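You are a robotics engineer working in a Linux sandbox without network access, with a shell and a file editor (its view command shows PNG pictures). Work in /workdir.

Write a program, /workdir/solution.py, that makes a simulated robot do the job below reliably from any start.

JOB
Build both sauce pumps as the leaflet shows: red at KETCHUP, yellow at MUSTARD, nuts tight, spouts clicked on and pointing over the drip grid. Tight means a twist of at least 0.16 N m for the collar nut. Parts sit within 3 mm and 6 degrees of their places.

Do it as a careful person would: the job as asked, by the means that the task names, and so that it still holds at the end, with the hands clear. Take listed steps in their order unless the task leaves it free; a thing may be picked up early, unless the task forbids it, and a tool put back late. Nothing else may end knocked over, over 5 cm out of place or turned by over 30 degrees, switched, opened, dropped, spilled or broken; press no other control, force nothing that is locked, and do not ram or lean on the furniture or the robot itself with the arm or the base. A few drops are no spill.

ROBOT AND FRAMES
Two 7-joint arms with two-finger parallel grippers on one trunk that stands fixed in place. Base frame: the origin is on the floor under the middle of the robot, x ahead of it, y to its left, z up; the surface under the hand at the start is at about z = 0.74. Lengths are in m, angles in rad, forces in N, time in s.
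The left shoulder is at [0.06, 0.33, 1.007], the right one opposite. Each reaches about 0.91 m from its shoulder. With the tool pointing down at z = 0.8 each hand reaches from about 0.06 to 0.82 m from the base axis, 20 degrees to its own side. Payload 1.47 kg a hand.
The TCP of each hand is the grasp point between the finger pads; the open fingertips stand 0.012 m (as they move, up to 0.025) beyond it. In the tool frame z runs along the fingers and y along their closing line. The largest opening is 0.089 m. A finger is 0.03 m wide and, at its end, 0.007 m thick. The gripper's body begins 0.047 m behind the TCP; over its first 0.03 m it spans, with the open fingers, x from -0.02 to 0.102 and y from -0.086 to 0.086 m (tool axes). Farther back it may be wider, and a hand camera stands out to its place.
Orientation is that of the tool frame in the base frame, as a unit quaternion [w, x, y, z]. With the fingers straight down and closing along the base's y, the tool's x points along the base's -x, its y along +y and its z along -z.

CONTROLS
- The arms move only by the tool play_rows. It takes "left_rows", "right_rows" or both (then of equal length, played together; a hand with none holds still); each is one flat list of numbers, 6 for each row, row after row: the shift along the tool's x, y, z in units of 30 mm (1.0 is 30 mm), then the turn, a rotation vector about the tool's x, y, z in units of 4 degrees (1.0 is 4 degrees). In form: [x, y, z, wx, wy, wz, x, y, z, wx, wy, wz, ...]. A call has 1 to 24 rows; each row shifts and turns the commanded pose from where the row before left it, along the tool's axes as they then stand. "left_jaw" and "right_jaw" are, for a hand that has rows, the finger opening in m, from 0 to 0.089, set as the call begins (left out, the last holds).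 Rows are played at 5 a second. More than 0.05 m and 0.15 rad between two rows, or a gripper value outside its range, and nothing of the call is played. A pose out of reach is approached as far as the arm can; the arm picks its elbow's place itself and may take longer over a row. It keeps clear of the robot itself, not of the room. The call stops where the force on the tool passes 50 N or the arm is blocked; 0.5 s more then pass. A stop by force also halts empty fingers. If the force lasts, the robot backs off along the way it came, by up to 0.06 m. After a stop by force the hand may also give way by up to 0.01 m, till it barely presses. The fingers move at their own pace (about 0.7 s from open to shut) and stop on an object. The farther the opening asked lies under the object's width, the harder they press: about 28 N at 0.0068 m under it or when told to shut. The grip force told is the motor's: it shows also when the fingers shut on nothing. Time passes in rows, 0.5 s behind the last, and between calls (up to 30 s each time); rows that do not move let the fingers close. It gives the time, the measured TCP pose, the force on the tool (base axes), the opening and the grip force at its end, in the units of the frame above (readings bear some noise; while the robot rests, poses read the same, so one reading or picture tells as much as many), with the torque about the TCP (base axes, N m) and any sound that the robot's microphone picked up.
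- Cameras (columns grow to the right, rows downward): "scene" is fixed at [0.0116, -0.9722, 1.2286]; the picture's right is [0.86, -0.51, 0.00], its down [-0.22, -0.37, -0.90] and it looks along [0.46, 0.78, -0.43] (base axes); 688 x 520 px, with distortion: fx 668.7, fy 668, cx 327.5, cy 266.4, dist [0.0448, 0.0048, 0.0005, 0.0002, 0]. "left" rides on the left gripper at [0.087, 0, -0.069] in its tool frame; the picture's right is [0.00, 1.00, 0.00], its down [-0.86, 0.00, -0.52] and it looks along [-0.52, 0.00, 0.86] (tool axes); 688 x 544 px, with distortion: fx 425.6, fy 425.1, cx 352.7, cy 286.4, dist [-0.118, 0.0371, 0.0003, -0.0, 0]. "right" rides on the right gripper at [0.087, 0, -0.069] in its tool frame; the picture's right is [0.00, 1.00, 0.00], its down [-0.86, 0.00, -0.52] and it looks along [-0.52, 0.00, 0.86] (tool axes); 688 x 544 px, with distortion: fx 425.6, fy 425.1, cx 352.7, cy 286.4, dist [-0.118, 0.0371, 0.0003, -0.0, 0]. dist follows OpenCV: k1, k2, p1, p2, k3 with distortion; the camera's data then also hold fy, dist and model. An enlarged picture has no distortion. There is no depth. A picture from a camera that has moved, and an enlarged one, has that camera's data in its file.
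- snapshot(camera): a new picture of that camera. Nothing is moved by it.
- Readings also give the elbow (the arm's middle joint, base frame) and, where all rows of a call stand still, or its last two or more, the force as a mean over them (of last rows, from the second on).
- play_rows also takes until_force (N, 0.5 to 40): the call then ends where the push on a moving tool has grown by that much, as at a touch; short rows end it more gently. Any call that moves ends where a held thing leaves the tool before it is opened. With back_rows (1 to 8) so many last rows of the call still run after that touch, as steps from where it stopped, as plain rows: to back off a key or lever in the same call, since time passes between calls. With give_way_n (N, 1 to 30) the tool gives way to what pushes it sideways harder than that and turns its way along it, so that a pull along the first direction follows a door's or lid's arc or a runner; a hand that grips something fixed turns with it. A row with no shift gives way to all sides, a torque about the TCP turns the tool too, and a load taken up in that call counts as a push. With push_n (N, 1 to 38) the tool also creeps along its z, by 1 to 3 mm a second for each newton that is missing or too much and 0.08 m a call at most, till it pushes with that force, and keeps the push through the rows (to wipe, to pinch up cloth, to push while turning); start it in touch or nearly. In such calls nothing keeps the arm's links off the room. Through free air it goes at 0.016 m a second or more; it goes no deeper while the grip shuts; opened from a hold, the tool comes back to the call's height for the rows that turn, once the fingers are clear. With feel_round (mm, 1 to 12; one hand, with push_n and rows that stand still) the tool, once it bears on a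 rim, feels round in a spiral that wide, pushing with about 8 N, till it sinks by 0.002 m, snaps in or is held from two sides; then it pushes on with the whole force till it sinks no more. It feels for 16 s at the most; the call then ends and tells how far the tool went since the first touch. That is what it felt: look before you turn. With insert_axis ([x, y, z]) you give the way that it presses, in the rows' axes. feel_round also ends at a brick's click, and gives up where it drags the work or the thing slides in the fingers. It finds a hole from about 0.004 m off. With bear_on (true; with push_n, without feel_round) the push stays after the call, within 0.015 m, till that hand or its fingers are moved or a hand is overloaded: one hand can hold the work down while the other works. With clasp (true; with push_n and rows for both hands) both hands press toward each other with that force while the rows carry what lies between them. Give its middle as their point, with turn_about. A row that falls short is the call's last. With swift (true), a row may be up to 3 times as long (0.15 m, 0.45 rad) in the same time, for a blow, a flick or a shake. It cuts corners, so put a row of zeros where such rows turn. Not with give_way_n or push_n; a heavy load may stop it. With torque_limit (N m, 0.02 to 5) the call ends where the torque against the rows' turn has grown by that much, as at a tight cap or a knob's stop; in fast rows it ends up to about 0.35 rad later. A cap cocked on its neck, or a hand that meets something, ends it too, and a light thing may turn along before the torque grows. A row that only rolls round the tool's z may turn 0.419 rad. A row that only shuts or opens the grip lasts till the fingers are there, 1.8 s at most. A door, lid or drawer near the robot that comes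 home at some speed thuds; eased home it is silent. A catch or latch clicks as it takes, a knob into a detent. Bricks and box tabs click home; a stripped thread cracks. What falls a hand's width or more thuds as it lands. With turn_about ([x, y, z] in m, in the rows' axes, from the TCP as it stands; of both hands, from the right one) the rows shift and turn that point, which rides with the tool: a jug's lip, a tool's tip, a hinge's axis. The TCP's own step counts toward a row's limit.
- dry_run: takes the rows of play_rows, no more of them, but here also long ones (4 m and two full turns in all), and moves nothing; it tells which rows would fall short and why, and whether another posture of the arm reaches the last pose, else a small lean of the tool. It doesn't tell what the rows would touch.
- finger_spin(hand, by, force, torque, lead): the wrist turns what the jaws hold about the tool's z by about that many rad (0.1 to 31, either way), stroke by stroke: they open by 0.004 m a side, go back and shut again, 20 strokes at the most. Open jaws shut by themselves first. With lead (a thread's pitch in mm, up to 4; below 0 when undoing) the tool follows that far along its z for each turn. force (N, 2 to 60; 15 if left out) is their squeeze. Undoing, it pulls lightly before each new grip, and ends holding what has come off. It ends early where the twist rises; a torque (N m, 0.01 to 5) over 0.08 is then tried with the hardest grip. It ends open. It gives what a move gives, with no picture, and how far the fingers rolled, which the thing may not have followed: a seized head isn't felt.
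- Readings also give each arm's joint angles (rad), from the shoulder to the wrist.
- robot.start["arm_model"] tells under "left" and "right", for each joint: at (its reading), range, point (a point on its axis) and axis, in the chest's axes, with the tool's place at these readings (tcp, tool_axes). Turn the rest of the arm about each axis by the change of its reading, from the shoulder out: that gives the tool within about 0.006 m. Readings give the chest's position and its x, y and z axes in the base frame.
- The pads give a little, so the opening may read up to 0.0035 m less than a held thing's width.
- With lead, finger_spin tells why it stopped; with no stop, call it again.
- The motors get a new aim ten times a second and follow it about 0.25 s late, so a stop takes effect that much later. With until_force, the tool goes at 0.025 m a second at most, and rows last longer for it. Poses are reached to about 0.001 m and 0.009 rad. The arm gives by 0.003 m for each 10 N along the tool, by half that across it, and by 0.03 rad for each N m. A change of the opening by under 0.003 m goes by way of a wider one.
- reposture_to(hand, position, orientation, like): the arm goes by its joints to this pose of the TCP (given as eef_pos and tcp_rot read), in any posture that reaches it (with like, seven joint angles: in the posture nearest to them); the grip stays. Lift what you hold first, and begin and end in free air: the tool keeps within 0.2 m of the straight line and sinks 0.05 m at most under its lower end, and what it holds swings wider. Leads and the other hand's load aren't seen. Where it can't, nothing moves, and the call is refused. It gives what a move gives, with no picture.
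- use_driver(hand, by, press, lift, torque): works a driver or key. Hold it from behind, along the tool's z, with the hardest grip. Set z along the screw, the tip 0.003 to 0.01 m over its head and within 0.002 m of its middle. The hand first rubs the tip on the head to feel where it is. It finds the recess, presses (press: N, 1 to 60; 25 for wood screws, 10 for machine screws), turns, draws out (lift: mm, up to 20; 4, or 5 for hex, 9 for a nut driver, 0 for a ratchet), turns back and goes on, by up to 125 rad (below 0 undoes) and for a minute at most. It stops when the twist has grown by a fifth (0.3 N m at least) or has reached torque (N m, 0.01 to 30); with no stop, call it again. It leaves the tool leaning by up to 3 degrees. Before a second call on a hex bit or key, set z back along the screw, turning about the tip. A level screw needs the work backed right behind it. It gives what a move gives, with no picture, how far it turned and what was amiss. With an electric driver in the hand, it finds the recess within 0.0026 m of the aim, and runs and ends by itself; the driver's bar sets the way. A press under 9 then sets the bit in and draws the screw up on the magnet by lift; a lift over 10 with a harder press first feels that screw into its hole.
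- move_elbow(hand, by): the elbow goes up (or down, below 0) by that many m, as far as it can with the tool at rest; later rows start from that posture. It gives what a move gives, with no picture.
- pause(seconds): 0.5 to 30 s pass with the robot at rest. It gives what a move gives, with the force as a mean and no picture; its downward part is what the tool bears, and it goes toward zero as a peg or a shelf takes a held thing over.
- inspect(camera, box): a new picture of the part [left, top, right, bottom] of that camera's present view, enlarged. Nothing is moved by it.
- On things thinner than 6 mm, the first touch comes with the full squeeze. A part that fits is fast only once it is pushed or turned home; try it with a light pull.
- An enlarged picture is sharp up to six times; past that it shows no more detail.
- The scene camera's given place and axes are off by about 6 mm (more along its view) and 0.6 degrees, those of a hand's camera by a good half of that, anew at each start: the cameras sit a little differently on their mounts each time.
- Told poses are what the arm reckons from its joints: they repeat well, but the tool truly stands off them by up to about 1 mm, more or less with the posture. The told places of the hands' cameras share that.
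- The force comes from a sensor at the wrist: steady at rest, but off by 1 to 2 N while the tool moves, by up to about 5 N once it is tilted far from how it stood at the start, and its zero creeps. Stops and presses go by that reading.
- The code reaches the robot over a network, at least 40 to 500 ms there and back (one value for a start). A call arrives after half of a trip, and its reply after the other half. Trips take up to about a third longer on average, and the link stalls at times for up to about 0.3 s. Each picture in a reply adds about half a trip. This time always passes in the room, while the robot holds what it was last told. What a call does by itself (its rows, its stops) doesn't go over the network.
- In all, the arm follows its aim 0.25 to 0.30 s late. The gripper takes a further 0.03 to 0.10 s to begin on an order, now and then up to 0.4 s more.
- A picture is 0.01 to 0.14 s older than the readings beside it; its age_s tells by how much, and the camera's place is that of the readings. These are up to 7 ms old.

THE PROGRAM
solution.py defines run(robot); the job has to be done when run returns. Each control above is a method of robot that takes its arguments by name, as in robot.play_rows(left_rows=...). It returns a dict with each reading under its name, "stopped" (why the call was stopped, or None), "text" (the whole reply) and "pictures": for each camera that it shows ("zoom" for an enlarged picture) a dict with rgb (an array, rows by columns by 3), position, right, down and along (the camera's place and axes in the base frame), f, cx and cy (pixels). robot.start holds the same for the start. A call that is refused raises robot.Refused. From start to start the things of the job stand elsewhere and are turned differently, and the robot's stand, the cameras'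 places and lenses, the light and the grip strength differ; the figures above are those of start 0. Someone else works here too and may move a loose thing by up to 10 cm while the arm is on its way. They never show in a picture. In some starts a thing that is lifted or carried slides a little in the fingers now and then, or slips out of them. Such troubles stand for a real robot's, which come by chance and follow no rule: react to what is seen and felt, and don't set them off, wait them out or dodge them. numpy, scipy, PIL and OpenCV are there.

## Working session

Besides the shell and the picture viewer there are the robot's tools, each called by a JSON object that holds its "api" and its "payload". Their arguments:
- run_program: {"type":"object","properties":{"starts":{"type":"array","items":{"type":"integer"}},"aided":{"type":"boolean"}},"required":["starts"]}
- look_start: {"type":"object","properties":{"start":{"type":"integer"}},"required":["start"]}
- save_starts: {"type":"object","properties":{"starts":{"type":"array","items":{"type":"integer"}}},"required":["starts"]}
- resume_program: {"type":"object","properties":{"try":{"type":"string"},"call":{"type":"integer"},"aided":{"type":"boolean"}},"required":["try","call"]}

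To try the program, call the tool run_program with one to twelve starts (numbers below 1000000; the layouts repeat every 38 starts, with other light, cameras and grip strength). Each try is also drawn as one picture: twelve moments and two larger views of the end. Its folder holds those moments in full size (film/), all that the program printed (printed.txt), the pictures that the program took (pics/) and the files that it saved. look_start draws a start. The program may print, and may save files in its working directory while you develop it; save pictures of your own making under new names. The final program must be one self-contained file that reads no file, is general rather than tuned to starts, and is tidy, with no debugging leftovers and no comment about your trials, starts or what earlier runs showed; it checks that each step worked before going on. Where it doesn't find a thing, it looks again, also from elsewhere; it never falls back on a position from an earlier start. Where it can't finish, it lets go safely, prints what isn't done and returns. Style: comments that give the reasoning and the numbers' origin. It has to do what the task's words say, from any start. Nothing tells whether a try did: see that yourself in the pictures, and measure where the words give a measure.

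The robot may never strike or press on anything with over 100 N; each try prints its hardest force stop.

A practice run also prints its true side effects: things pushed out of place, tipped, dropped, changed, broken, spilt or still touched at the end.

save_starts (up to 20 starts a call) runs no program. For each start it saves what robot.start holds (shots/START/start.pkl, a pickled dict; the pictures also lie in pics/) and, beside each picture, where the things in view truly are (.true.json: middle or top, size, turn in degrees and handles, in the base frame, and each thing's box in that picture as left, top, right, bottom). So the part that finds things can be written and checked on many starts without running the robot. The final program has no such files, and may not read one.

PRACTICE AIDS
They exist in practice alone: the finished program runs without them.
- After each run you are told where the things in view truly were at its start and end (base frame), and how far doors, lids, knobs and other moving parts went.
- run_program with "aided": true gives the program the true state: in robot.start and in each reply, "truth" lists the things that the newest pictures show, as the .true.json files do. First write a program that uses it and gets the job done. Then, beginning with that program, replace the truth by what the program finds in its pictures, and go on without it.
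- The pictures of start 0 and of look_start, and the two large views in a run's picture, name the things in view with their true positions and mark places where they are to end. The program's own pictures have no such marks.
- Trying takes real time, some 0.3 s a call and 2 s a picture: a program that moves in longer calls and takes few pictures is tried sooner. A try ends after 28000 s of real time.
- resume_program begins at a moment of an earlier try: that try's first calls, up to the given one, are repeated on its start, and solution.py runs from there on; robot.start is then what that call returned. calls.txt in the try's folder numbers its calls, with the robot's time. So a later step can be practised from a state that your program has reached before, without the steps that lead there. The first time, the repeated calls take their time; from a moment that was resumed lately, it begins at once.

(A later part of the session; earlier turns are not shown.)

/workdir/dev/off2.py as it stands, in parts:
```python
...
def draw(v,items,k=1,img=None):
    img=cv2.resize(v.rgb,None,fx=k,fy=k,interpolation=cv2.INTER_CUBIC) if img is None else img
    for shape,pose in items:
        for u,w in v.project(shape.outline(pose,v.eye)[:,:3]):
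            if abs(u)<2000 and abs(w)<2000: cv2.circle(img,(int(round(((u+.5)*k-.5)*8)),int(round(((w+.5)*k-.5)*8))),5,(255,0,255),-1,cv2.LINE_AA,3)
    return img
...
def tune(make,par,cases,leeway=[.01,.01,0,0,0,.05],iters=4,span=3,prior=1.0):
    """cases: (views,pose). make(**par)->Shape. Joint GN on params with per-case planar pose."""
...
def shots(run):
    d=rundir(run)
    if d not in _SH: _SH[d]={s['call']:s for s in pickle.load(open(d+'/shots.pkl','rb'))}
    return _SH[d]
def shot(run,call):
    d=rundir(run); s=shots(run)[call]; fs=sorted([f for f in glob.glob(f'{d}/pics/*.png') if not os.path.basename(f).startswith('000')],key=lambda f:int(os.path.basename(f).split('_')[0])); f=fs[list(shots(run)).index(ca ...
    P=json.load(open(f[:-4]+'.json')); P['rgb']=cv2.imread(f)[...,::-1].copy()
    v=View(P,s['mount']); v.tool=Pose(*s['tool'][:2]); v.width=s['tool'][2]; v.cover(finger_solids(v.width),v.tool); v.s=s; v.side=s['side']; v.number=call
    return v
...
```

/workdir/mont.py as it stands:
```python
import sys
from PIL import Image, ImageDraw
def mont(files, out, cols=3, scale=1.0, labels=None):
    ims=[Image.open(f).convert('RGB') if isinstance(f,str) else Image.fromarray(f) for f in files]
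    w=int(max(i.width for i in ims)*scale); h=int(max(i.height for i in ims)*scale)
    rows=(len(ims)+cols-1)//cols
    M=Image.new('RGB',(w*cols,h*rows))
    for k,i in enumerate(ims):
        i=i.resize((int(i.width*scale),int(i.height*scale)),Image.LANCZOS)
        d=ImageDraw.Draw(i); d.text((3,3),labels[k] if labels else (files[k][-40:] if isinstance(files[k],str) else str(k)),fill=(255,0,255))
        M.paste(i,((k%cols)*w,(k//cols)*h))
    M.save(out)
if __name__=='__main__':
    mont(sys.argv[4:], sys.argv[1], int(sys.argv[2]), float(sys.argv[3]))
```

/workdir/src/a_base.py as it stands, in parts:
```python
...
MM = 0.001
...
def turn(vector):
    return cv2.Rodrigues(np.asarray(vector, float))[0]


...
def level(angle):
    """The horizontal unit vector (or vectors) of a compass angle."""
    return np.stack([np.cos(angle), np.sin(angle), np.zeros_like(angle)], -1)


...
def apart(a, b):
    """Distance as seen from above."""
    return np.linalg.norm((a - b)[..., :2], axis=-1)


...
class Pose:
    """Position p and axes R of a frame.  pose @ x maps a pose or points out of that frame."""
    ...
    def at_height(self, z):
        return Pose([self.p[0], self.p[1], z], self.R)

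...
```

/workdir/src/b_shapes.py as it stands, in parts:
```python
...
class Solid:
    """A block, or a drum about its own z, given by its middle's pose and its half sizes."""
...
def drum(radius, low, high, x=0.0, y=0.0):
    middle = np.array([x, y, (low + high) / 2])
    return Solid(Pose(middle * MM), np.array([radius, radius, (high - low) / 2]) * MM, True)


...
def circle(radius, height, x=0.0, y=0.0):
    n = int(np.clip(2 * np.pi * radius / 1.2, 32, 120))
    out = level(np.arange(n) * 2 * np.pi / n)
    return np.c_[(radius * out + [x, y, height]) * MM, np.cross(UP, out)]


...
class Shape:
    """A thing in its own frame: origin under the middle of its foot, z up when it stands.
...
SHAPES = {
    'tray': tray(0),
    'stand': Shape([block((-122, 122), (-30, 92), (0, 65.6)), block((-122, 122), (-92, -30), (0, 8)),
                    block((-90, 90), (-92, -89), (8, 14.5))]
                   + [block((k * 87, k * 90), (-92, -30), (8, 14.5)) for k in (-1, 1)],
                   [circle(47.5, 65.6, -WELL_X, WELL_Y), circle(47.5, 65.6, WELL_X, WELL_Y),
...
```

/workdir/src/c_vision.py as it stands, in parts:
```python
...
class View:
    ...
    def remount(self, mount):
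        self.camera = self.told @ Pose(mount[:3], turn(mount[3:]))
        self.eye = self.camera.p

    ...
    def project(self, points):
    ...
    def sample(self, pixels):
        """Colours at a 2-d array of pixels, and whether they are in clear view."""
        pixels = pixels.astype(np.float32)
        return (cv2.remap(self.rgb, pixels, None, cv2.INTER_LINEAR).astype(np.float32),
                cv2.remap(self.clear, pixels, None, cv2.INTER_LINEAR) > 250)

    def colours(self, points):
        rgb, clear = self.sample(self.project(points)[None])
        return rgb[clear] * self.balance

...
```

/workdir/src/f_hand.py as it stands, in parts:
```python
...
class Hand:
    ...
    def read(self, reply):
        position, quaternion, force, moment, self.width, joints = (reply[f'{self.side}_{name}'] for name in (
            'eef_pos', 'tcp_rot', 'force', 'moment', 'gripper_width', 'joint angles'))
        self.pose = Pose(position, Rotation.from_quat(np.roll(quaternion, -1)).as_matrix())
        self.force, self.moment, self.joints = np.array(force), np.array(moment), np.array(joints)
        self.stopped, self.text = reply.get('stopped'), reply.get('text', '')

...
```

View /workdir/v/a.png

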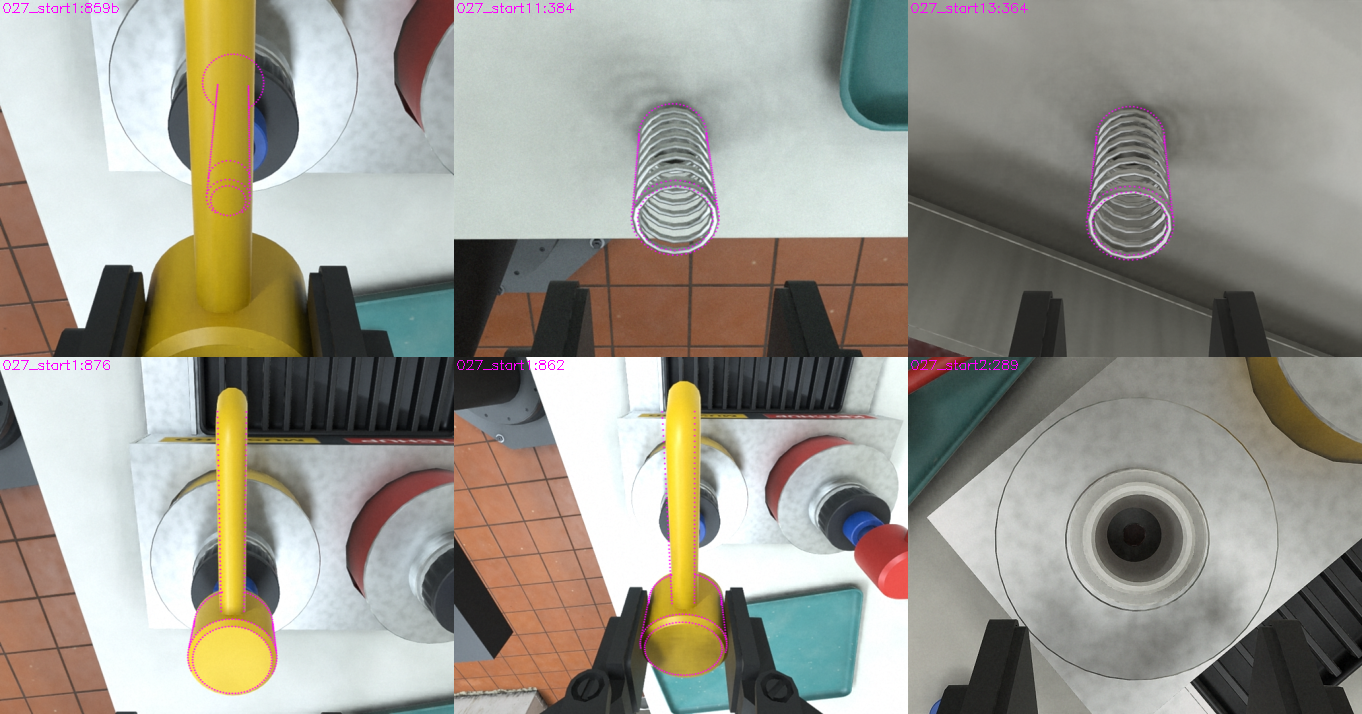

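```bash
cd /workdir; grep -h crack runs/02[47]*/log.txt | head -3; cat > dev/t21.py <<'E'
exec(open('/workdir/dev/off2.py').read())
for run in sorted(glob.glob('/workdir/runs/02[47]*')):
    out=[]
    for c,s in shots(run).items():
        if s.get('what')=='bore':
            v=shot(run,c); m=Pose(*s['pose']).at_height(0.783)
            def ringv(r,sh=(0,0)):
                return v.sample(v.project(m.p+np.r_[sh,0]+np.array(r)[:,None,None]*MM*level(np.arange(90)*np.pi/45)))[0].mean(2)
            disc=ringv(np.arange(3.5,6.01,0.25)); flo=ringv([9.8,10.3,10.8]); core=ringv(np.arange(0,3,0.25))
            out.append(f"{np.median(disc)/np.median(flo):.2f}/{np.percentile(core,99)/np.median(flo):.1f}/{np.abs(np.diff(disc,axis=0)).mean()/np.median(disc)*100:.1f}/{np.ptp(np.percentile(disc,[10,90]))/np.median(disc):.2f}")
    print(run[-11:],'  '.join(out))
cases=[]
for run in sorted(glob.glob('/workdir/runs/027*')):
    S=shots(run); mounts={s['side']:s['mount'] for s in S.values()}
    for c,s in S.items():
        if s.get('kind')=='spout' and s['what'] in('measure',):
            v=shot(run,c); P=Pose(*s['pose']); vs=[v]
            if P.p[2]<0.76:
                for k in S:
                    if k<78 and S[k]['side']==s['side']:
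                        w=shot(run,k); w.remount(mounts[s['side']])
                        if len(w.colours(P@SHAPES['spout'].corners))==64 and apart(w.eye,P.p)<0.3: vs.append(w)
                if c+6 in S or c+7 in S: vs.append(shot(run,c+6 if c+6 in S else c+7))
            cases.append((vs,P)); print(run[-8:],c,len(vs),P)
for vs,P in cases[:1]:
    ims=[draw(v,[(SHAPES['spout'],P)],3) for v in vs]
    cr=[]
    for v,im in zip(vs,ims):
        u=(v.project(P@np.array([0.035,0,0.015]))*3).astype(int); im=np.pad(im,((300,300),(300,300),(0,0))); cr.append(im[u[1]+80:u[1]+520,u[0]+80:u[0]+520])
vs=[shot('027_start2',c) for c in (795,824)]
cv2.imwrite('v/a.png',np.hstack([c for c in cr[1:] if c.shape[:2]==(440,440)][:3])[...,::-1])
pickle.dump([([ (v.number) for v in vs]) for vs,P in cases],open('/tmp/x','wb'))
def make(r,h,slope,rt,ht,rs,hs,rb):
    a=np.arctan(slope/100); T=Solid(Pose(np.array([48,0,h])*MM,turn([0,np.pi/2-a,0])),np.array([r,r,30])*MM,True)
    return Shape([drum(16.9,0,ht-.3),T],[circle(rt,ht),circle(rs,hs),circle(rb,0.3)],[drum(rb,1,25),T])
tune(make,dict(r=4.3,h=20,slope=0,rt=15,ht=28,rs=17,hs=26,rb=17),cases,iters=6,prior=3)
E
python3 dev/t21.py
```

```text
/024_start1 2.93/8.3/0.9/0.06  2.26/6.5/1.5/0.06  1.18/3.3/9.7/0.40
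024_start11 
024_start13 3.04/9.3/0.9/0.07  2.25/6.9/0.8/0.06  1.18/4.1/14.8/0.56  1.16/3.8/12.0/0.45
024_start14 
024_start17 2.82/9.0/1.0/0.06  3.95/10.0/1.0/0.05  1.15/4.1/15.8/0.62  1.14/2.0/15.9/0.59
/024_start3 
/024_start5 1.97/6.8/3.6/0.10
/024_start9 
/027_start1 0.86/0.8/8.9/0.97  0.92/1.1/10.6/0.62  3.07/8.4/1.1/0.07  2.44/7.7/1.1/0.08  1.14/3.1/10.2/0.43  1.23/4.0/15.4/0.56
027_start11 0.85/0.8/14.7/1.21  0.91/1.0/8.6/0.59  3.59/9.7/1.7/0.09  2.77/8.1/2.0/0.10  1.11/3.3/10.6/0.45  1.09/3.4/10.2/0.44
027_start13 0.85/0.9/10.8/0.96  0.82/0.9/9.8/0.76  3.17/9.9/0.8/0.06  2.13/7.4/1.8/0.10  1.24/4.7/16.6/0.59
/027_start2 0.93/1.1/13.0/1.21  0.75/0.8/16.6/1.60  2.89/8.4/1.6/0.08  3.88/11.3/1.0/0.08  1.18/3.7/17.0/0.61  1.21/3.7/13.8/0.53
7_start1 820 3 [564.9 83.1 744.0 y-89.6 t0.0]
7_start1 843 1 [666.4 -187.5 920.0 y82.4 t0.0]
7_start1 847 5 [551.5 -490.5 744.0 y95.1 t0.0]
7_start1 876 1 [547.1 -173.3 920.0 y82.9 t0.0]
7_start2 795 5 [437.0 171.2 744.0 y-19.7 t0.0]
7_start2 819 1 [482.6 30.0 920.0 y-99.2 t0.0]
7_start2 824 6 [464.2 -311.0 744.0 y89.7 t0.0]
7_start2 847 1 [600.2 8.1 920.0 y-99.0 t0.0]
r=4.66±0.00 h=20.25±0.13 slope=-0.33±0.00 rt=15.00±0.01 ht=30.02±0.03 rs=17.00±0.01 hs=27.93±0.04 rb=17.01±0.01 q [0.8  0.93 0.96]
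```

View /workdir/v/a.png

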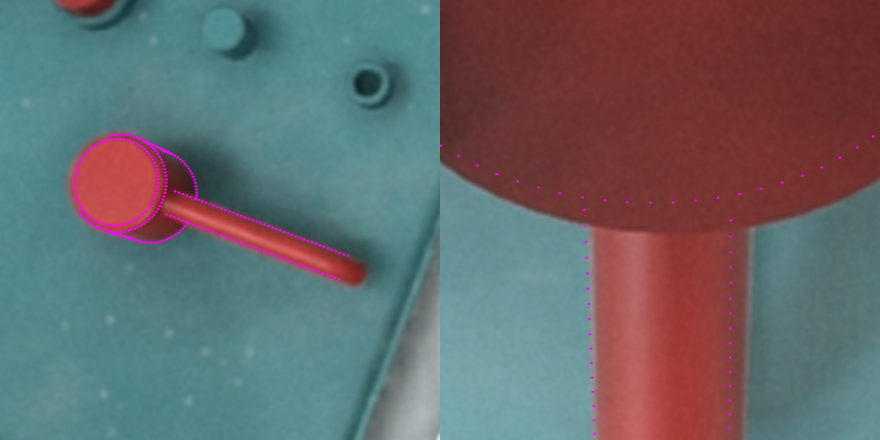

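```bash
cd /workdir && wc -l src/*.py && cat src/a_base.py src/b_shapes.py
```

```text
  142 src/a_base.py
  168 src/b_shapes.py
  186 src/c_vision.py
  105 src/d_plan.py
  226 src/e_bench.py
  205 src/f_hand.py
  152 src/g_planner.py
  217 src/h_work.py
  409 src/i_job.py
 1810 total
"""Builds the two sauce pumps in the leaflet's order.

The hand cameras survey the table and are calibrated on a jar.  Every part is then
measured from close by, gripped where the hand has room, measured again in the fingers
and lowered onto its measured seat under a force guard.  A last look checks the seat.
Lengths are in metres, save in the tables of shapes and grips, which are in millimetres.
"""
from collections import namedtuple
from copy import copy
from itertools import product

import cv2
import numpy as np
from scipy.fft import fft2, ifft2
from scipy.ndimage import gaussian_filter1d
from scipy.optimize import least_squares
from scipy.spatial.transform import Rotation
import pickle, time, traceback  #DBG
LOG = open('log.txt', 'w')  #DBG
np.set_printoptions(precision=4, suppress=True, linewidth=220)  #DBG
def log(*a): print(*a, file=LOG, flush=True)  #DBG
CALLS, TRUTH, SHOTS, T0 = [0], [], [], time.time()  #DBG
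def trace(H, control, arguments, r):  #DBG
    CALLS[0] += 1  #DBG
    if 'truth' in r: TRUTH[:] = r['truth']  #DBG
    more = [l[:110] for l in r['text'].split('\n') if l and not l.startswith(('left_', 'right_', 'chest', 't:')) and 'joints allow' not in l and 'picture' not in l]  #DBG
    opts = {k: (len(v) // 6 if k.endswith('rows') else np.round(v, 4).tolist()) for k, v in arguments.items() if k not in ('hand', 'position', 'orientation', 'like', 'camera', 'box', 'seconds', 'insert_axis')}  #DBG
    if control not in ('pause', 'snapshot', 'inspect') or more: log(f"    c{CALLS[0]} {r['t']:.1f} {H.side[0]} {control[:4]}", ' '.join(f"{k.split('_')[-1]}={v}" for k, v in opts.items()), H.pose, f'w{H.width*1e3:.1f} f', H.force.round(1), f'mz{H.moment[2]:.2f} q3={H.joints[2]:.1f} q7={H.joints[6]:.1f}', *more)  #DBG
def keep(H, view, picture):  #DBG
    view.number = CALLS[0]; SHOTS.append(dict(call=CALLS[0], side=H.side, mount=H.mount.copy(), tool=(H.pose.p, H.pose.R, H.width), truth=list(TRUTH)))  #DBG
    pickle.dump(SHOTS, open('shots.pkl', 'wb'))  #DBG
def note(**k):  #DBG
    SHOTS[-1].update({a: (b.p, b.R) if isinstance(b, Pose) else b for a, b in k.items()}); pickle.dump(SHOTS, open('shots.pkl', 'wb'))  #DBG
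def versus(thing, pose=None):  #DBG
    pose = pose or thing.pose; c = pose @ ((thing.shape.corners.min(0) + thing.shape.corners.max(0)) / 2)  #DBG
    T = [t for t in TRUTH if {'lid': 'pump lid', 'ring': 'portion'}.get(thing.kind, thing.kind) in t['name']]  #DBG
    if not T: return ''  #DBG
    t = min(T, key=lambda t: np.linalg.norm(t['centre'] - c))  #DBG
    return f"TRUTH {((t['centre'] - c) * 1e3).round(1)} y{t['yaw']:.0f} t{t.get('tilt', 0):.0f}"  #DBG

LENIENT = True  #DBG
def truth_off(thing, pose):  #DBG
    c = pose @ ((thing.shape.corners.min(0) + thing.shape.corners.max(0)) / 2)  #DBG
    T = [t['centre'] - c for t in TRUTH if {'lid': 'pump lid', 'ring': 'portion'}.get(thing.kind, thing.kind) in t['name']]  #DBG
    return min(T, key=np.linalg.norm) if T else None  #DBG
MM = 0.001
UP = np.array([0.0, 0.0, 1.0])
TABLE = 0.740               # the table's top, from the task
TRAY_FLOOR = TABLE + 0.004  # the trays are 4 mm thick


class Setback(Exception):
    """A step did not work; the hand is free to try it again."""


class Refusal(Setback):
    """The robot would not make a move."""


class Slip(Setback):
    """A part left the fingers."""


# ---------------------------------------------------------------- geometry

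def turn(vector):
    return cv2.Rodrigues(np.asarray(vector, float))[0]


def rotvec(R):
    return Rotation.from_matrix(R).as_rotvec()


def wrap(angle):
    return (angle + np.pi) % (2 * np.pi) - np.pi


def unit(v):
    return v / (np.linalg.norm(v, axis=-1, keepdims=True) + 1e-12)


def level(angle):
    """The horizontal unit vector (or vectors) of a compass angle."""
    return np.stack([np.cos(angle), np.sin(angle), np.zeros_like(angle)], -1)


def compass(v):
    return np.arctan2(v[1], v[0])


def apart(a, b):
    """Distance as seen from above."""
    return np.linalg.norm((a - b)[..., :2], axis=-1)


def lattice(xs, ys, zs):
    return np.stack(np.meshgrid(xs, ys, zs, indexing='ij'), -1).reshape(-1, 3)


def spread(half, step):
    """Evenly spaced numbers from -half to half, 0 among them."""
    n = int(np.ceil(half / step))
    return np.arange(-n, n + 1) * step


def aim(heading, tilt=0.0):
    """Tool axes with the camera's side toward heading and the fingers leaning that way by
    tilt.  The closing line stays level, so the pads stay upright at any tilt."""
    c, s = np.cos(tilt), np.sin(tilt)
    return turn(heading * UP) @ np.array([[c, 0, s], [0, -1, 0], [s, 0, -c]])


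class Pose:
    """Position p and axes R of a frame.  pose @ x maps a pose or points out of that frame."""

    def __init__(self, p=(0, 0, 0), R=np.eye(3)):
        self.p, self.R = np.array(p, float), R

    def __matmul__(self, other):
        if isinstance(other, Pose):
            return Pose(self @ other.p, self.R @ other.R)
        return np.asarray(other) @ self.R.T + self.p

    def inverse(self):
        return Pose(-self.R.T @ self.p, self.R.T)

    def shifted(self, by):
        return Pose(self.p + by, self.R)

    def at_height(self, z):
        return Pose([self.p[0], self.p[1], z], self.R)

    def turned(self, vector, about):
        R = turn(vector)
        return Pose(about + R @ (self.p - about), R @ self.R)

    @property
    def yaw(self):
        return compass(self.R[:, 0])

    def __repr__(self): return f'[{self.p[0]*1e3:.1f} {self.p[1]*1e3:.1f} {self.p[2]*1e3:.1f} y{np.degrees(self.yaw):.1f} t{np.degrees(np.arccos(min(1,abs(self.R[2,2])))):.1f}]'  #DBG


# ---------------------------------------------------------------- shapes

class Solid:
    """A block, or a drum about its own z, given by its middle's pose and its half sizes."""

    def __init__(self, pose, half, is_round):
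        self.pose, self.half, self.is_round = pose, np.array(half, float), is_round

    def corners(self, margin=0.0):
        a, b, c = self.half + margin
        if not self.is_round:
            return self.pose @ lattice([-a, a], [-b, b], [-c, c])
        rim = a * level(np.arange(16) * np.pi / 8)
        return self.pose @ np.r_[rim - c * UP, rim + c * UP]

    def cloud(self):
        """Points on its surface, about 12 mm apart."""
        points = lattice(*[np.linspace(-h, h, int(h / 0.006) + 2) for h in self.half])
        points = points[(np.abs(points) >= self.half - 1e-9).any(1)]
        if self.is_round:
            points[:, :2] *= self.half[0] / np.maximum(np.hypot(points[:, :1], points[:, 1:2]), self.half[0])
        return self.pose @ points

    def hides(self, points, eye):
        """Whether the lines of sight cross the solid, shrunk so that it spares its own edges."""
        P = self.pose.inverse() @ points
        d = self.pose.inverse() @ eye - P + 1e-12
        half = self.half - 0.0005
        ends = np.sort([(-half - P) / d, (half - P) / d], axis=0)
        first, last = np.maximum(ends[0].max(1), 0), ends[1].min(1)
        if self.is_round:
            dd, pd, pp = ((u[:, :2] * v[:, :2]).sum(1) for u, v in ((d, d), (P, d), (P, P)))
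            root = np.sqrt(np.maximum(pd * pd - dd * (pp - half[0] ** 2), 0))
            first, last = np.maximum(first, (-pd - root) / dd), np.minimum(last, (-pd + root) / dd)
        return first < last

    def flanks(self, eye):
        """The two lines along which a drum's side meets its background."""
        r, _, c = self.half
        local = self.pose.inverse() @ eye
        opening = np.arccos(r / max(np.hypot(local[0], local[1]), r))
        feet = r * level(compass(local) + np.array([-opening, opening]))
        return np.concatenate([line(self.pose @ (f - c * UP) / MM, self.pose @ (f + c * UP) / MM) for f in feet])


def drum(radius, low, high, x=0.0, y=0.0):
    middle = np.array([x, y, (low + high) / 2])
    return Solid(Pose(middle * MM), np.array([radius, radius, (high - low) / 2]) * MM, True)


def block(xs, ys, zs):
    spans = np.array([xs, ys, zs]) * MM
    return Solid(Pose(spans.mean(1)), np.ptp(spans, axis=1) / 2, False)


def pipe(radius, start, end, height):
    """A drum that lies along x."""
    middle = np.array([(start + end) / 2, 0, height]) * MM
    return Solid(Pose(middle, turn([0, np.pi / 2, 0])), np.array([radius, radius, (end - start) / 2]) * MM, True)


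# An edge is an array of rows [point, direction], about 1.2 mm apart on small parts.

def line(a, b):
    a, b = np.array(a) * MM, np.array(b) * MM
    n = int(np.clip(np.linalg.norm(b - a) / 0.0015, 3, 50))
    return np.c_[a + np.outer((np.arange(n) + 0.5) / n, b - a), np.tile(unit(b - a), (n, 1))]


def circle(radius, height, x=0.0, y=0.0):
    n = int(np.clip(2 * np.pi * radius / 1.2, 32, 120))
    out = level(np.arange(n) * 2 * np.pi / n)
    return np.c_[(radius * out + [x, y, height]) * MM, np.cross(UP, out)]


def frame(xs, ys, height, corner=0.0):
    """A level rectangle, less its rounded corners."""
    (x0, x1), (y0, y1) = xs, ys
    return np.concatenate([line((x0 + corner, y, height), (x1 - corner, y, height)) for y in ys]
                          + [line((x, y0 + corner, height), (x, y1 - corner, height)) for x in xs])


class Shape:
    """A thing in its own frame: origin under the middle of its foot, z up when it stands.
    flanks are the drums whose sides show as edges; colour is what the points of skin show."""

    def __init__(self, solids, edges, flanks=(), colour=None, skin=()):
        self.solids, self.edges, self.flanks = solids, edges, flanks
        self.colour, self.skin = colour, skin
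        self.corners = np.concatenate([s.corners() for s in solids])
        self.height = self.corners[:, 2].max()
        self.radius = solids[0].half[0] if solids[0].is_round else solids[0].half[:2].min()

    def visible(self, rows, eye):
        return rows[~np.any([s.hides(rows[:, :3], eye) for s in self.solids], axis=0)]

    def outline(self, pose, eye):
        """The edges that show from the eye, in the base frame."""
        eye = pose.inverse() @ eye
        rows = self.visible(np.concatenate(self.edges + [s.flanks(eye) for s in self.flanks]), eye)
        return np.c_[pose @ rows[:, :3], rows[:, 3:] @ pose.R.T]


class MirrorBall(Shape):
    def outline(self, pose, eye):
        """Its rim is faint, as it mirrors the table; the mirrored horizon is its strong edge."""
        middle = pose @ (self.radius * UP)
        sight = unit(eye - middle)
        round_about = level(np.arange(40) * np.pi / 20)
        rim = unit(round_about - np.outer(round_about @ sight, sight))
        horizon = unit(round_about + sight)
        return np.concatenate([np.c_[middle + self.radius * n, unit(np.roll(n, -1, 0) - np.roll(n, 1, 0))]
                               for n in (rim, horizon)])


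# Sizes were measured in enlarged pictures and by the gripper's opening.
WELL_X, WELL_Y, RECESS_Y = 60, 30, -59.5  # in the stand, whose front is toward its -y
SLAT_PITCH = 14
SPOUT_TUBE = pipe(4.3, 15, 84, 20)


def tray(side):
    """A tray with its row of holders, which runs either way (side 1 or -1), or bare (0)."""
    holders = [(19.5, 16, 85), (15.5, 16, 28), (7.3, 16, -30), (7.6, 11, -85)] if side else []
    rims = ([block((-130, 130), (k * 166.5, k * 170), (0, 14.5)) for k in (-1, 1)]
            + [block((k * 126.5, k * 130), (-170, 170), (0, 14.5)) for k in (-1, 1)]
            + [drum(9, 0, 14.5, x, y) for x in (-128, 128) for y in (-168, 168)])  # the rounded corners
    return Shape(rims + [drum(r, 4, h, side * x, 10) for r, h, x in holders],
                 [frame((-129.7, 129.7), (-169.2, 169.2), 14, 18)] + [circle(r, h, side * x, 10)[::3] for r, h, x in holders],
                 colour='teal', skin=[frame((-120, 120), (-160, 160), 4)])


SHAPES = {
    'tray': tray(0),
    'stand': Shape([block((-122, 122), (-30, 92), (0, 65.6)), block((-122, 122), (-92, -30), (0, 8)),
                    block((-90, 90), (-92, -89), (8, 14.5))]
                   + [block((k * 87, k * 90), (-92, -30), (8, 14.5)) for k in (-1, 1)],
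                   [circle(47.5, 65.6, -WELL_X, WELL_Y), circle(47.5, 65.6, WELL_X, WELL_Y),
                    frame((-122, 122), (-30, 92), 65.6), frame((-122, 122), (-92, 92), 8),
                    frame((-87, 87), (-89, 0), 14.5), frame((-90, 90), (-92, 0), 14.5)]),
    'grid': Shape([block((-85, 85), (-27.3, 27.3), (0, 16))],
                  [frame((-84.6, 84.6), (-26.9, 26.9), height, 7) for height in (1.2, 17.5)]
                  + [frame((-82.5, 82.5), (-25.3, 25.3), 17.5, 4)]
                  + [line((x + side, -18, 15.7), (x + side, 18, 15.7))[::2]
                     for x in np.arange(-5, 6) * SLAT_PITCH for side in (-1.6, 1.6)],
                  colour='dark', skin=[frame((-77, 77), (-15, 15), 16)]),
    'jar': Shape([drum(46.4, 0, 100)], [circle(46.45, 100), circle(43.85, 100)], [drum(46.5, 5, 98)],
                 'sauce', [circle(45.1, 100), circle(46.4, 70)]),
    'lid': Shape([drum(47.5, 7, 10), drum(22.8, 10, 22), drum(42, 0, 7)],
                 [circle(47.4, 10), circle(22.3, 22), circle(16.8, 22)], colour='pale', skin=[circle(36, 10)]),
    'cylinder': Shape([drum(21, 93, 97.7), drum(15.4, 1, 93), drum(16, 98, 110.4)],
                      [circle(15, 112), circle(13.5, 112), circle(12.5, 110.5), circle(16, 110), circle(21, 97.3),
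                       circle(15.4, 1.5)], [drum(15.5, 2, 93)],
                      'pale', [circle(18.5, 98), circle(15, 50)]),
    'ball': MirrorBall([drum(8, 0, 16)], [], colour='mirror', skin=[circle(3, 16)]),
    'spring': Shape([drum(11.3, 0, 54)], [circle(11.3, 54), circle(9.7, 54), circle(11.3, 1)], [drum(11.2, 2, 53)]),
    'plunger': Shape([drum(12, 0, 14), drum(6, 14, 100)],
                     [circle(4.8, 100), circle(6, 98.6), circle(6, 88), circle(12, 14)], [drum(6, 16, 98)],
                     'sauce', [circle(2.5, 100), circle(6, 94), circle(9.5, 14)]),
    'nut': Shape([drum(22, 0, 19)], [circle(21.5, 19), circle(7.3, 19), circle(21.9, 0.3)], colour='dark',
                 skin=[circle(14, 19), circle(22, 10)]),
    'ring': Shape([drum(11, 0, 14)], [circle(10.7, 14), circle(6.6, 14), circle(10.9, 0.3)], [drum(10.9, 1, 13)],
                  'blue', [circle(8.8, 14), circle(11, 7)]),
    'spout': Shape([drum(17, 0, 28), SPOUT_TUBE], [circle(15, 28), circle(17, 26), circle(17, 0.3)],
                   [drum(17, 1, 25), SPOUT_TUBE], 'sauce', [circle(9, 28), circle(17, 13)]),
}
```

```bash
cd /workdir && cat src/c_vision.py src/d_plan.py
```

```text
# ---------------------------------------------------------------- pictures

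CAMERA = np.array([0.087, 0.0, -0.069])  # the hand camera's place in the tool frame
CAMERA_TILT = 0.545                      # the tool's tilt at which that camera looks straight down


def fingertip(width):
    """How far the fingertips stand beyond the TCP: they swing on 55 mm links, from 12 mm
    when open to 25 mm when shut."""
    return np.sqrt(0.055 ** 2 - (width / 2 - 0.0089) ** 2) - 0.0296


def finger_solids(width):
    """Both fingers in the tool frame; each thickens in steps from its 7 mm tip."""
    tip, half = fingertip(width) / MM, width / 2 / MM
    steps = ((0, 7, -12, 0), (0, 14, -42, -10), (0, 24, -60, -38), (5, 42, -75, -52))
    return [block((-15, 15), (side * (half + inner), side * (half + outer)), (tip + back, tip + front))
            for side in (-1, 1) for inner, outer, back, front in steps]


class View:
    """A picture with its camera.  mount corrects the camera's told pose, in its own axes."""

    def __init__(self, picture, mount):
        self.rgb = picture['rgb']
        # The table and the steel are grey, so their tint is the camera's colour cast.
        coarse = self.rgb[::8, ::8].reshape(-1, 3).astype(np.float32)
        grey = coarse[is_colour('pale', coarse) & (coarse.max(1) < 250)]
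        self.balance = np.median(grey.mean(1, keepdims=True) / grey, axis=0) if len(grey) > 200 else 1.0
        self.told = Pose(picture['position'], np.c_[picture['right'], picture['down'], picture['along']])
        self.focal = np.array([picture['f'], picture.get('fy', picture['f'])])
        self.centre = np.array([picture['cx'], picture['cy']])
        self.distortion = picture.get('dist', np.zeros(5))
        self.clear = np.full(self.rgb.shape[:2], 255, np.uint8)
        self.remount(mount)

    def remount(self, mount):
        self.camera = self.told @ Pose(mount[:3], turn(mount[3:]))
        self.eye = self.camera.p

    def cover(self, solids, pose, margin=0.002):
        """Leave out the pixels behind these solids."""
        for solid in solids:
            pixels = self.project(pose @ solid.corners(margin)).round().astype(np.int32)
            cv2.fillConvexPoly(self.clear, cv2.convexHull(pixels), 0)

    def project(self, points):
        local = (points - self.eye) @ self.camera.R
        depth = np.maximum(local[..., 2], 0.002)
        x, y = local[..., 0] / depth, local[..., 1] / depth
        r2 = np.minimum(x * x + y * y, 2.0)  # the lens model folds back far outside the picture
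        k1, k2, p1, p2, _ = self.distortion
        gain = 1 + k1 * r2 + k2 * r2 * r2
        return np.stack([x * gain + 2 * p1 * x * y + p2 * (r2 + 2 * x * x),
                         y * gain + p1 * (r2 + 2 * y * y) + 2 * p2 * x * y], -1) * self.focal + self.centre

    def rays(self, pixels):
        lens = np.array([[self.focal[0], 0, self.centre[0]], [0, self.focal[1], self.centre[1]], [0, 0, 1]])
        xy = cv2.undistortPoints(np.array(pixels, float)[:, None], lens, np.array(self.distortion, float))[:, 0]
        return unit(np.c_[xy, np.ones(len(xy))]) @ self.camera.R.T

    def sample(self, pixels):
        """Colours at a 2-d array of pixels, and whether they are in clear view."""
        pixels = pixels.astype(np.float32)
        return (cv2.remap(self.rgb, pixels, None, cv2.INTER_LINEAR).astype(np.float32),
                cv2.remap(self.clear, pixels, None, cv2.INTER_LINEAR) > 250)

    def colours(self, points):
        rgb, clear = self.sample(self.project(points)[None])
        return rgb[clear] * self.balance

    def pixel(self, point):
        """A pixel's size at that point."""
        return np.linalg.norm(point - self.eye) / self.focal[0]

    def across(self, edges):
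        """Pixels of the edges' points, and the unit vectors across the edges there."""
        pixels = self.project(edges[:, :3])
        along = unit(self.project(edges[:, :3] + 1e-4 * edges[:, 3:]) - pixels)
        return pixels, np.c_[-along[:, 1], along[:, 0]]


def is_colour(name, rgb):
    """Classes wide enough for the cameras' colour casts and exposures."""
    if rgb.size == 0:
        return np.zeros(rgb.shape[:-1], bool)
    hsv = cv2.cvtColor(rgb.reshape(1, -1, 3).astype(np.float32), cv2.COLOR_RGB2HSV)
    hue, strength, value = np.moveaxis(hsv.reshape(rgb.shape), -1, 0)
    red = ((hue < 12) | (hue > 340)) & (strength > 0.42)
    yellow = (hue > 35) & (hue < 65) & (strength > 0.45)
    teal = (hue > 145) & (hue < 205) & (strength > 0.18)
    return {'red': red, 'yellow': yellow, 'sauce': red | yellow, 'teal': teal,
            'blue': (hue > 205) & (hue < 245) & (strength > 0.4),
            'dark': (value < 125) & ((strength < 0.3) | (value < 45)),
            'pale': (value > 100) & (strength < 0.25) & ~teal,
            'mirror': (value > 60) & (strength < 0.45) & ~teal}[name]


def edge_field(rgb, clear):
    """Edge directions as doubled angles (two channels).  Every clear edge counts about 1,
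    however strong; the grain, under 5 grey levels a pixel, counts little."""
    rgb = cv2.GaussianBlur(rgb, (0, 0), 0.7)
    down, right = cv2.Sobel(rgb, -1, 0, 1, scale=0.125), cv2.Sobel(rgb, -1, 1, 0, scale=0.125)
    dd, rr, dr = (cv2.transform(a * b, np.ones((1, 3))) for a, b in ((down, down), (right, right), (down, right)))
    weight = cv2.erode(clear.astype(np.uint8), np.ones((5, 5), np.uint8)) / (dd + rr + 25)
    return np.stack([(dd - rr) * weight, 2 * dr * weight], -1)


def doubled(down, right):
    return np.stack([down * down - right * right, 2 * down * right], -1)


def scan(views, shape, poses, shifts, step):
    """Of all these poses, each with all these shifts, the one whose outline fits best."""
    scores = np.zeros((len(poses), len(shifts)))
    for view in views:
        scale = min(1.0, view.pixel(poses[0].p) / (0.7 * step))  # edges as broad as the step
        small = [cv2.resize(a, None, fx=scale, fy=scale, interpolation=cv2.INTER_AREA) for a in (view.rgb, view.clear)]
        field = edge_field(small[0].astype(np.float32), small[1] > 250)
        for score, pose in zip(scores, poses):
            edges = shape.outline(pose, view.eye)
            edges = edges[::len(edges) // 200 + 1]
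            normal = view.across(edges)[1]
            pixels = (view.project(shifts[:, None] + edges[:, :3]) + 0.5) * scale - 0.5
            seen = cv2.remap(field, pixels.astype(np.float32), None, cv2.INTER_LINEAR)
            score += (seen * doubled(normal[:, 1], normal[:, 0])).sum(2).mean(1)
    i, j = np.unravel_index(scores.argmax(), scores.shape)
    return poses[i].shifted(shifts[j])


def find_edges(view, edges, span):
    """Search span pixels to both sides of each edge point for the picture's own edge.
    Gives its pixels, the normals, where one was found, and where the view is clear."""
    pixels, normal = view.across(edges)
    steps = np.arange(-span - 2.5, span + 2.6, 0.5)
    along = np.c_[normal[:, 1], -normal[:, 0]]
    strips = [view.sample((pixels + side * along)[:, None] + steps[:, None] * normal[:, None]) for side in (-1, 0, 1)]
    clear = np.all([s[1] for s in strips], axis=(0, 2))
    slope = 2 * np.linalg.norm(gaussian_filter1d(np.mean([s[0] for s in strips], 0), 1.4, axis=1, order=1), axis=2)
    inner, at = slope[:, 1:-1], steps[1:-1]
    peak = (inner > slope[:, :-2]) & (inner >= slope[:, 2:]) & (np.abs(at) <= span) & (inner > 3.0)
    best = 1 + (peak * np.sqrt(inner) * np.exp(-(at / span) ** 2)).argmax(1)
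    a, b, c = (slope[np.arange(len(slope)), best + k] for k in (-1, 0, 1))
    offset = np.clip(steps[best] + 0.25 * (a - c) / np.minimum(a - 2 * b + c, -1e-6), -span, span)
    return pixels + offset[:, None] * normal, normal, clear & peak.any(1), clear


def fit(views, shape, pose, leeway, pivot=None):
    """Refine a pose until its outline lies on the pictures' edges.  leeway says how far it
    may well be off: three shifts and three turns, in the frame pivot.  Gives the pose and,
    for each view, the share of the outline that was found within a pixel or 0.3 mm."""
    pivot = pivot or Pose(pose.p)
    local, x, firmness = pivot.inverse() @ pose, np.zeros(6), 1 / (np.array(leeway) + 1e-7) ** 2
    for span in (4, 3, 2, 2, 2):
        normal_matrix, pull, shares = np.diag(firmness), -firmness * x, []
        for view in views:
            edges = shape.outline(pose, view.eye)
            found, normal, hit, clear = find_edges(view, edges, span)
            points = edges[:, :3]
            pixels = view.project(points)
            miss = ((found - pixels) * normal).sum(1)
            motions = list(pivot.R.T) + [np.cross(axis, points - pivot.p) for axis in pivot.R.T]
            J = np.stack([((view.project(points + 1e-5 * m) - pixels) * normal).sum(1) for m in motions], 1) / 1e-5
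            weight = hit / (1 + (miss / (0.3 * span)) ** 2)
            normal_matrix, pull = normal_matrix + J.T @ (J * weight[:, None]), pull + J.T @ (weight * miss)
            close = np.abs(miss) < max(1, 0.0003 / view.pixel(points.mean(0)))
            shares.append((hit & close).sum() / max(clear.sum(), 0.5 * len(clear)))
        x = x + np.linalg.solve(normal_matrix, pull)
        pose = pivot @ Pose(x[:3], turn(x[3:])) @ local
    return pose, np.array(shares)



class Likeness:
    """The edges of a held part just where one picture showed them.  pose fits the shape to
    that picture; known is where the part was, and the frame in which they are kept."""

    def __init__(self, view, shape, pose, known):
        edges = shape.outline(pose, view.eye)
        found, _, hit, _ = find_edges(view, edges, 3)
        points = view.eye + view.rays(found) * np.linalg.norm(edges[:, :3] - view.eye, axis=1, keepdims=True)
        self.rows = np.c_[known.inverse() @ points, edges[:, 3:] @ known.R][hit]

    def outline(self, pose, eye):
        return np.c_[pose @ self.rows[:, :3], self.rows[:, 3:] @ pose.R.T]

class Plan:
    """Many pictures laid onto level planes and merged: only what lies in a plane comes out
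    sharp there.  Rows run along x and columns along y, from the corner low to high."""

    def __init__(self, views, low, high, step):
        self.views, self.low, self.step = views, np.array(low[:2]), step
        self.size = [cv2.getOptimalDFTSize(int(n)) for n in (np.array(high[:2]) - self.low) / step]
        self.spectra = {}

    def point(self, cell, z=TABLE):
        return np.r_[self.low + np.array(cell) * self.step, z]

    def cell(self, points):
        return ((points[..., :2] - self.low) / self.step).round().astype(int)

    def merged(self, z):
        """The views' mean edge field in a plane; the steeper a view, the more it counts."""
        total, weights = np.zeros(self.size, np.complex64), np.full(self.size, 0.02, np.float32)
        for view in self.views:
            first = np.maximum(self.cell(view.eye - 0.33), 0)
            count = (np.minimum(self.cell(view.eye + 0.33), self.size) - first) // 4
            if count.min() < 2:
                continue
            # Projecting every fourth cell and interpolating is as exact and much faster.
            xs, ys = (self.low[k] + (first[k] + 1.5 + 4 * np.arange(count[k])) * self.step for k in (0, 1))
            points = lattice(xs, ys, [z]).reshape(*count, 3)
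            steep = np.exp(-(apart(points, view.eye) / 0.22) ** 2)
            fine = cv2.resize(np.dstack([view.project(points), steep]).astype(np.float32), None, fx=4, fy=4)
            rgb, clear = view.sample(fine[..., :2])
            window = np.s_[first[0]:first[0] + 4 * count[0], first[1]:first[1] + 4 * count[1]]
            total[window] += edge_field(rgb, clear).view(np.complex64)[..., 0] * fine[..., 2] * clear
            weights[window] += fine[..., 2] * clear
        return total / weights

    def spectrum(self, layer):
        """The Fourier transform of the merged edges in one of the planes, 4 mm apart."""
        if layer not in self.spectra:
            self.spectra[layer] = fft2(self.merged(TABLE + 0.002 + 0.004 * layer))
        return self.spectra[layer]

    def score(self, shape, pose):
        """For every cell, how well the shape's outline from above fits there, in that pose."""
        edges = shape.outline(pose, pose.p + 0.45 * UP)
        edges = edges[np.abs(edges[:, 5]) < 0.7]
        cells = ((edges[:, :2] - pose.p[:2]) / self.step).round().astype(int)
        normals = doubled(edges[:, 4], -edges[:, 3]) @ [1, 1j]
        layers, total = ((edges[:, 2] - TABLE - 0.002) / 0.004).round(), 0
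        for layer in np.unique(layers):
            template = np.zeros(self.size, np.complex64)
            np.add.at(template, tuple(cells[layers == layer].T), normals[layers == layer])
            total = total + self.spectrum(layer) * fft2(template).conj()
        return ifft2(total).real / len(edges)

    def peaks(self, score, count):
        """The cells of the highest local maxima."""
        cells = np.argwhere((score >= cv2.dilate(score, np.ones((15, 15), np.uint8))) & (score > 0.05))
        return cells[np.argsort(-score[tuple(cells.T)])[:count]]


def sight_jars(views):
    """Where single pictures show a jar of each colour best; good to about 8 mm."""
    shape, best = SHAPES['jar'], {}
    for view in views:
        plan = Plan([view], view.eye - 0.25, view.eye + 0.25, 0.0024)
        score = plan.score(shape, Pose([0, 0, TABLE + 0.002]))
        for cell in plan.peaks(score, 3):
            pose = Pose(plan.point(cell, TABLE + 0.002))
            colour, merit = colour_of([view], shape, pose, 0.4), score[tuple(cell)] - apart(pose.p, view.eye)
            if colour and merit > best.get(colour, (0.1,))[0]:
                best[colour] = merit, pose
    log('jars', best)  #DBG
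    return [pose for _, pose in best.values()]


def calibrate(near, far, jar):
    """The camera's true seat on the hand, from views of one jar.  The near views differ by
    a roll of the wrist alone; in the far ones the arm's own error of up to 1 mm is allowed for.
    Gives the mount and the share of the jar's outline that it explains in the near views."""
    shape, sightings = SHAPES['jar'], []
    for view in near + far:
        shifts = lattice(spread(0.014, 0.002), spread(0.014, 0.002), spread(0.012, 0.004))
        pose = scan([view], shape, [jar], shifts, 0.002)
        pose = scan([view], shape, [pose], lattice(*[spread(0.002, 0.0005)] * 2, spread(0.004, 0.001)), 0.0005)
        pose, share = fit([view], shape, pose, [0.01, 0.01, 0.005, 0, 0, 0])
        edges = shape.outline(pose, view.eye)
        found, normal, hit, _ = find_edges(view, edges, 1.5)
        if share[0] > 0.5:
            sightings.append((view, edges[hit, :3] - pose.p + jar.p, found[hit], normal[hit]))
    if sum(s[0] in near for s in sightings) < len(near):
        return np.zeros(6), 0.0
    slack = np.repeat([0.00015 if s[0] in near else 0.0006 for s in sightings], 3)

    def misses(x):
        mount, foot, shifts = x[:6] * MM, np.r_[x[6:8], 0] * MM, x[8:] * MM
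        out = []
        for (view, points, found, normal), shift in zip(sightings, shifts.reshape(-1, 3)):
            view.remount(mount)
            out.append(((view.project(points + foot + shift) - found) * normal).sum(1))
        return np.concatenate(out + [mount / 0.006, shifts / slack])  # 6 mm and 6 mrad, as told

    best = least_squares(misses, np.zeros(8 + len(slack)))
    count = sum(len(s[1]) for s in sightings if s[0] in near)
    return best.x[:6] * MM, np.mean(np.abs(best.fun[:count]) < 1) * (np.abs(best.x[8:8 + 3 * len(near)]).max() < 1)
```

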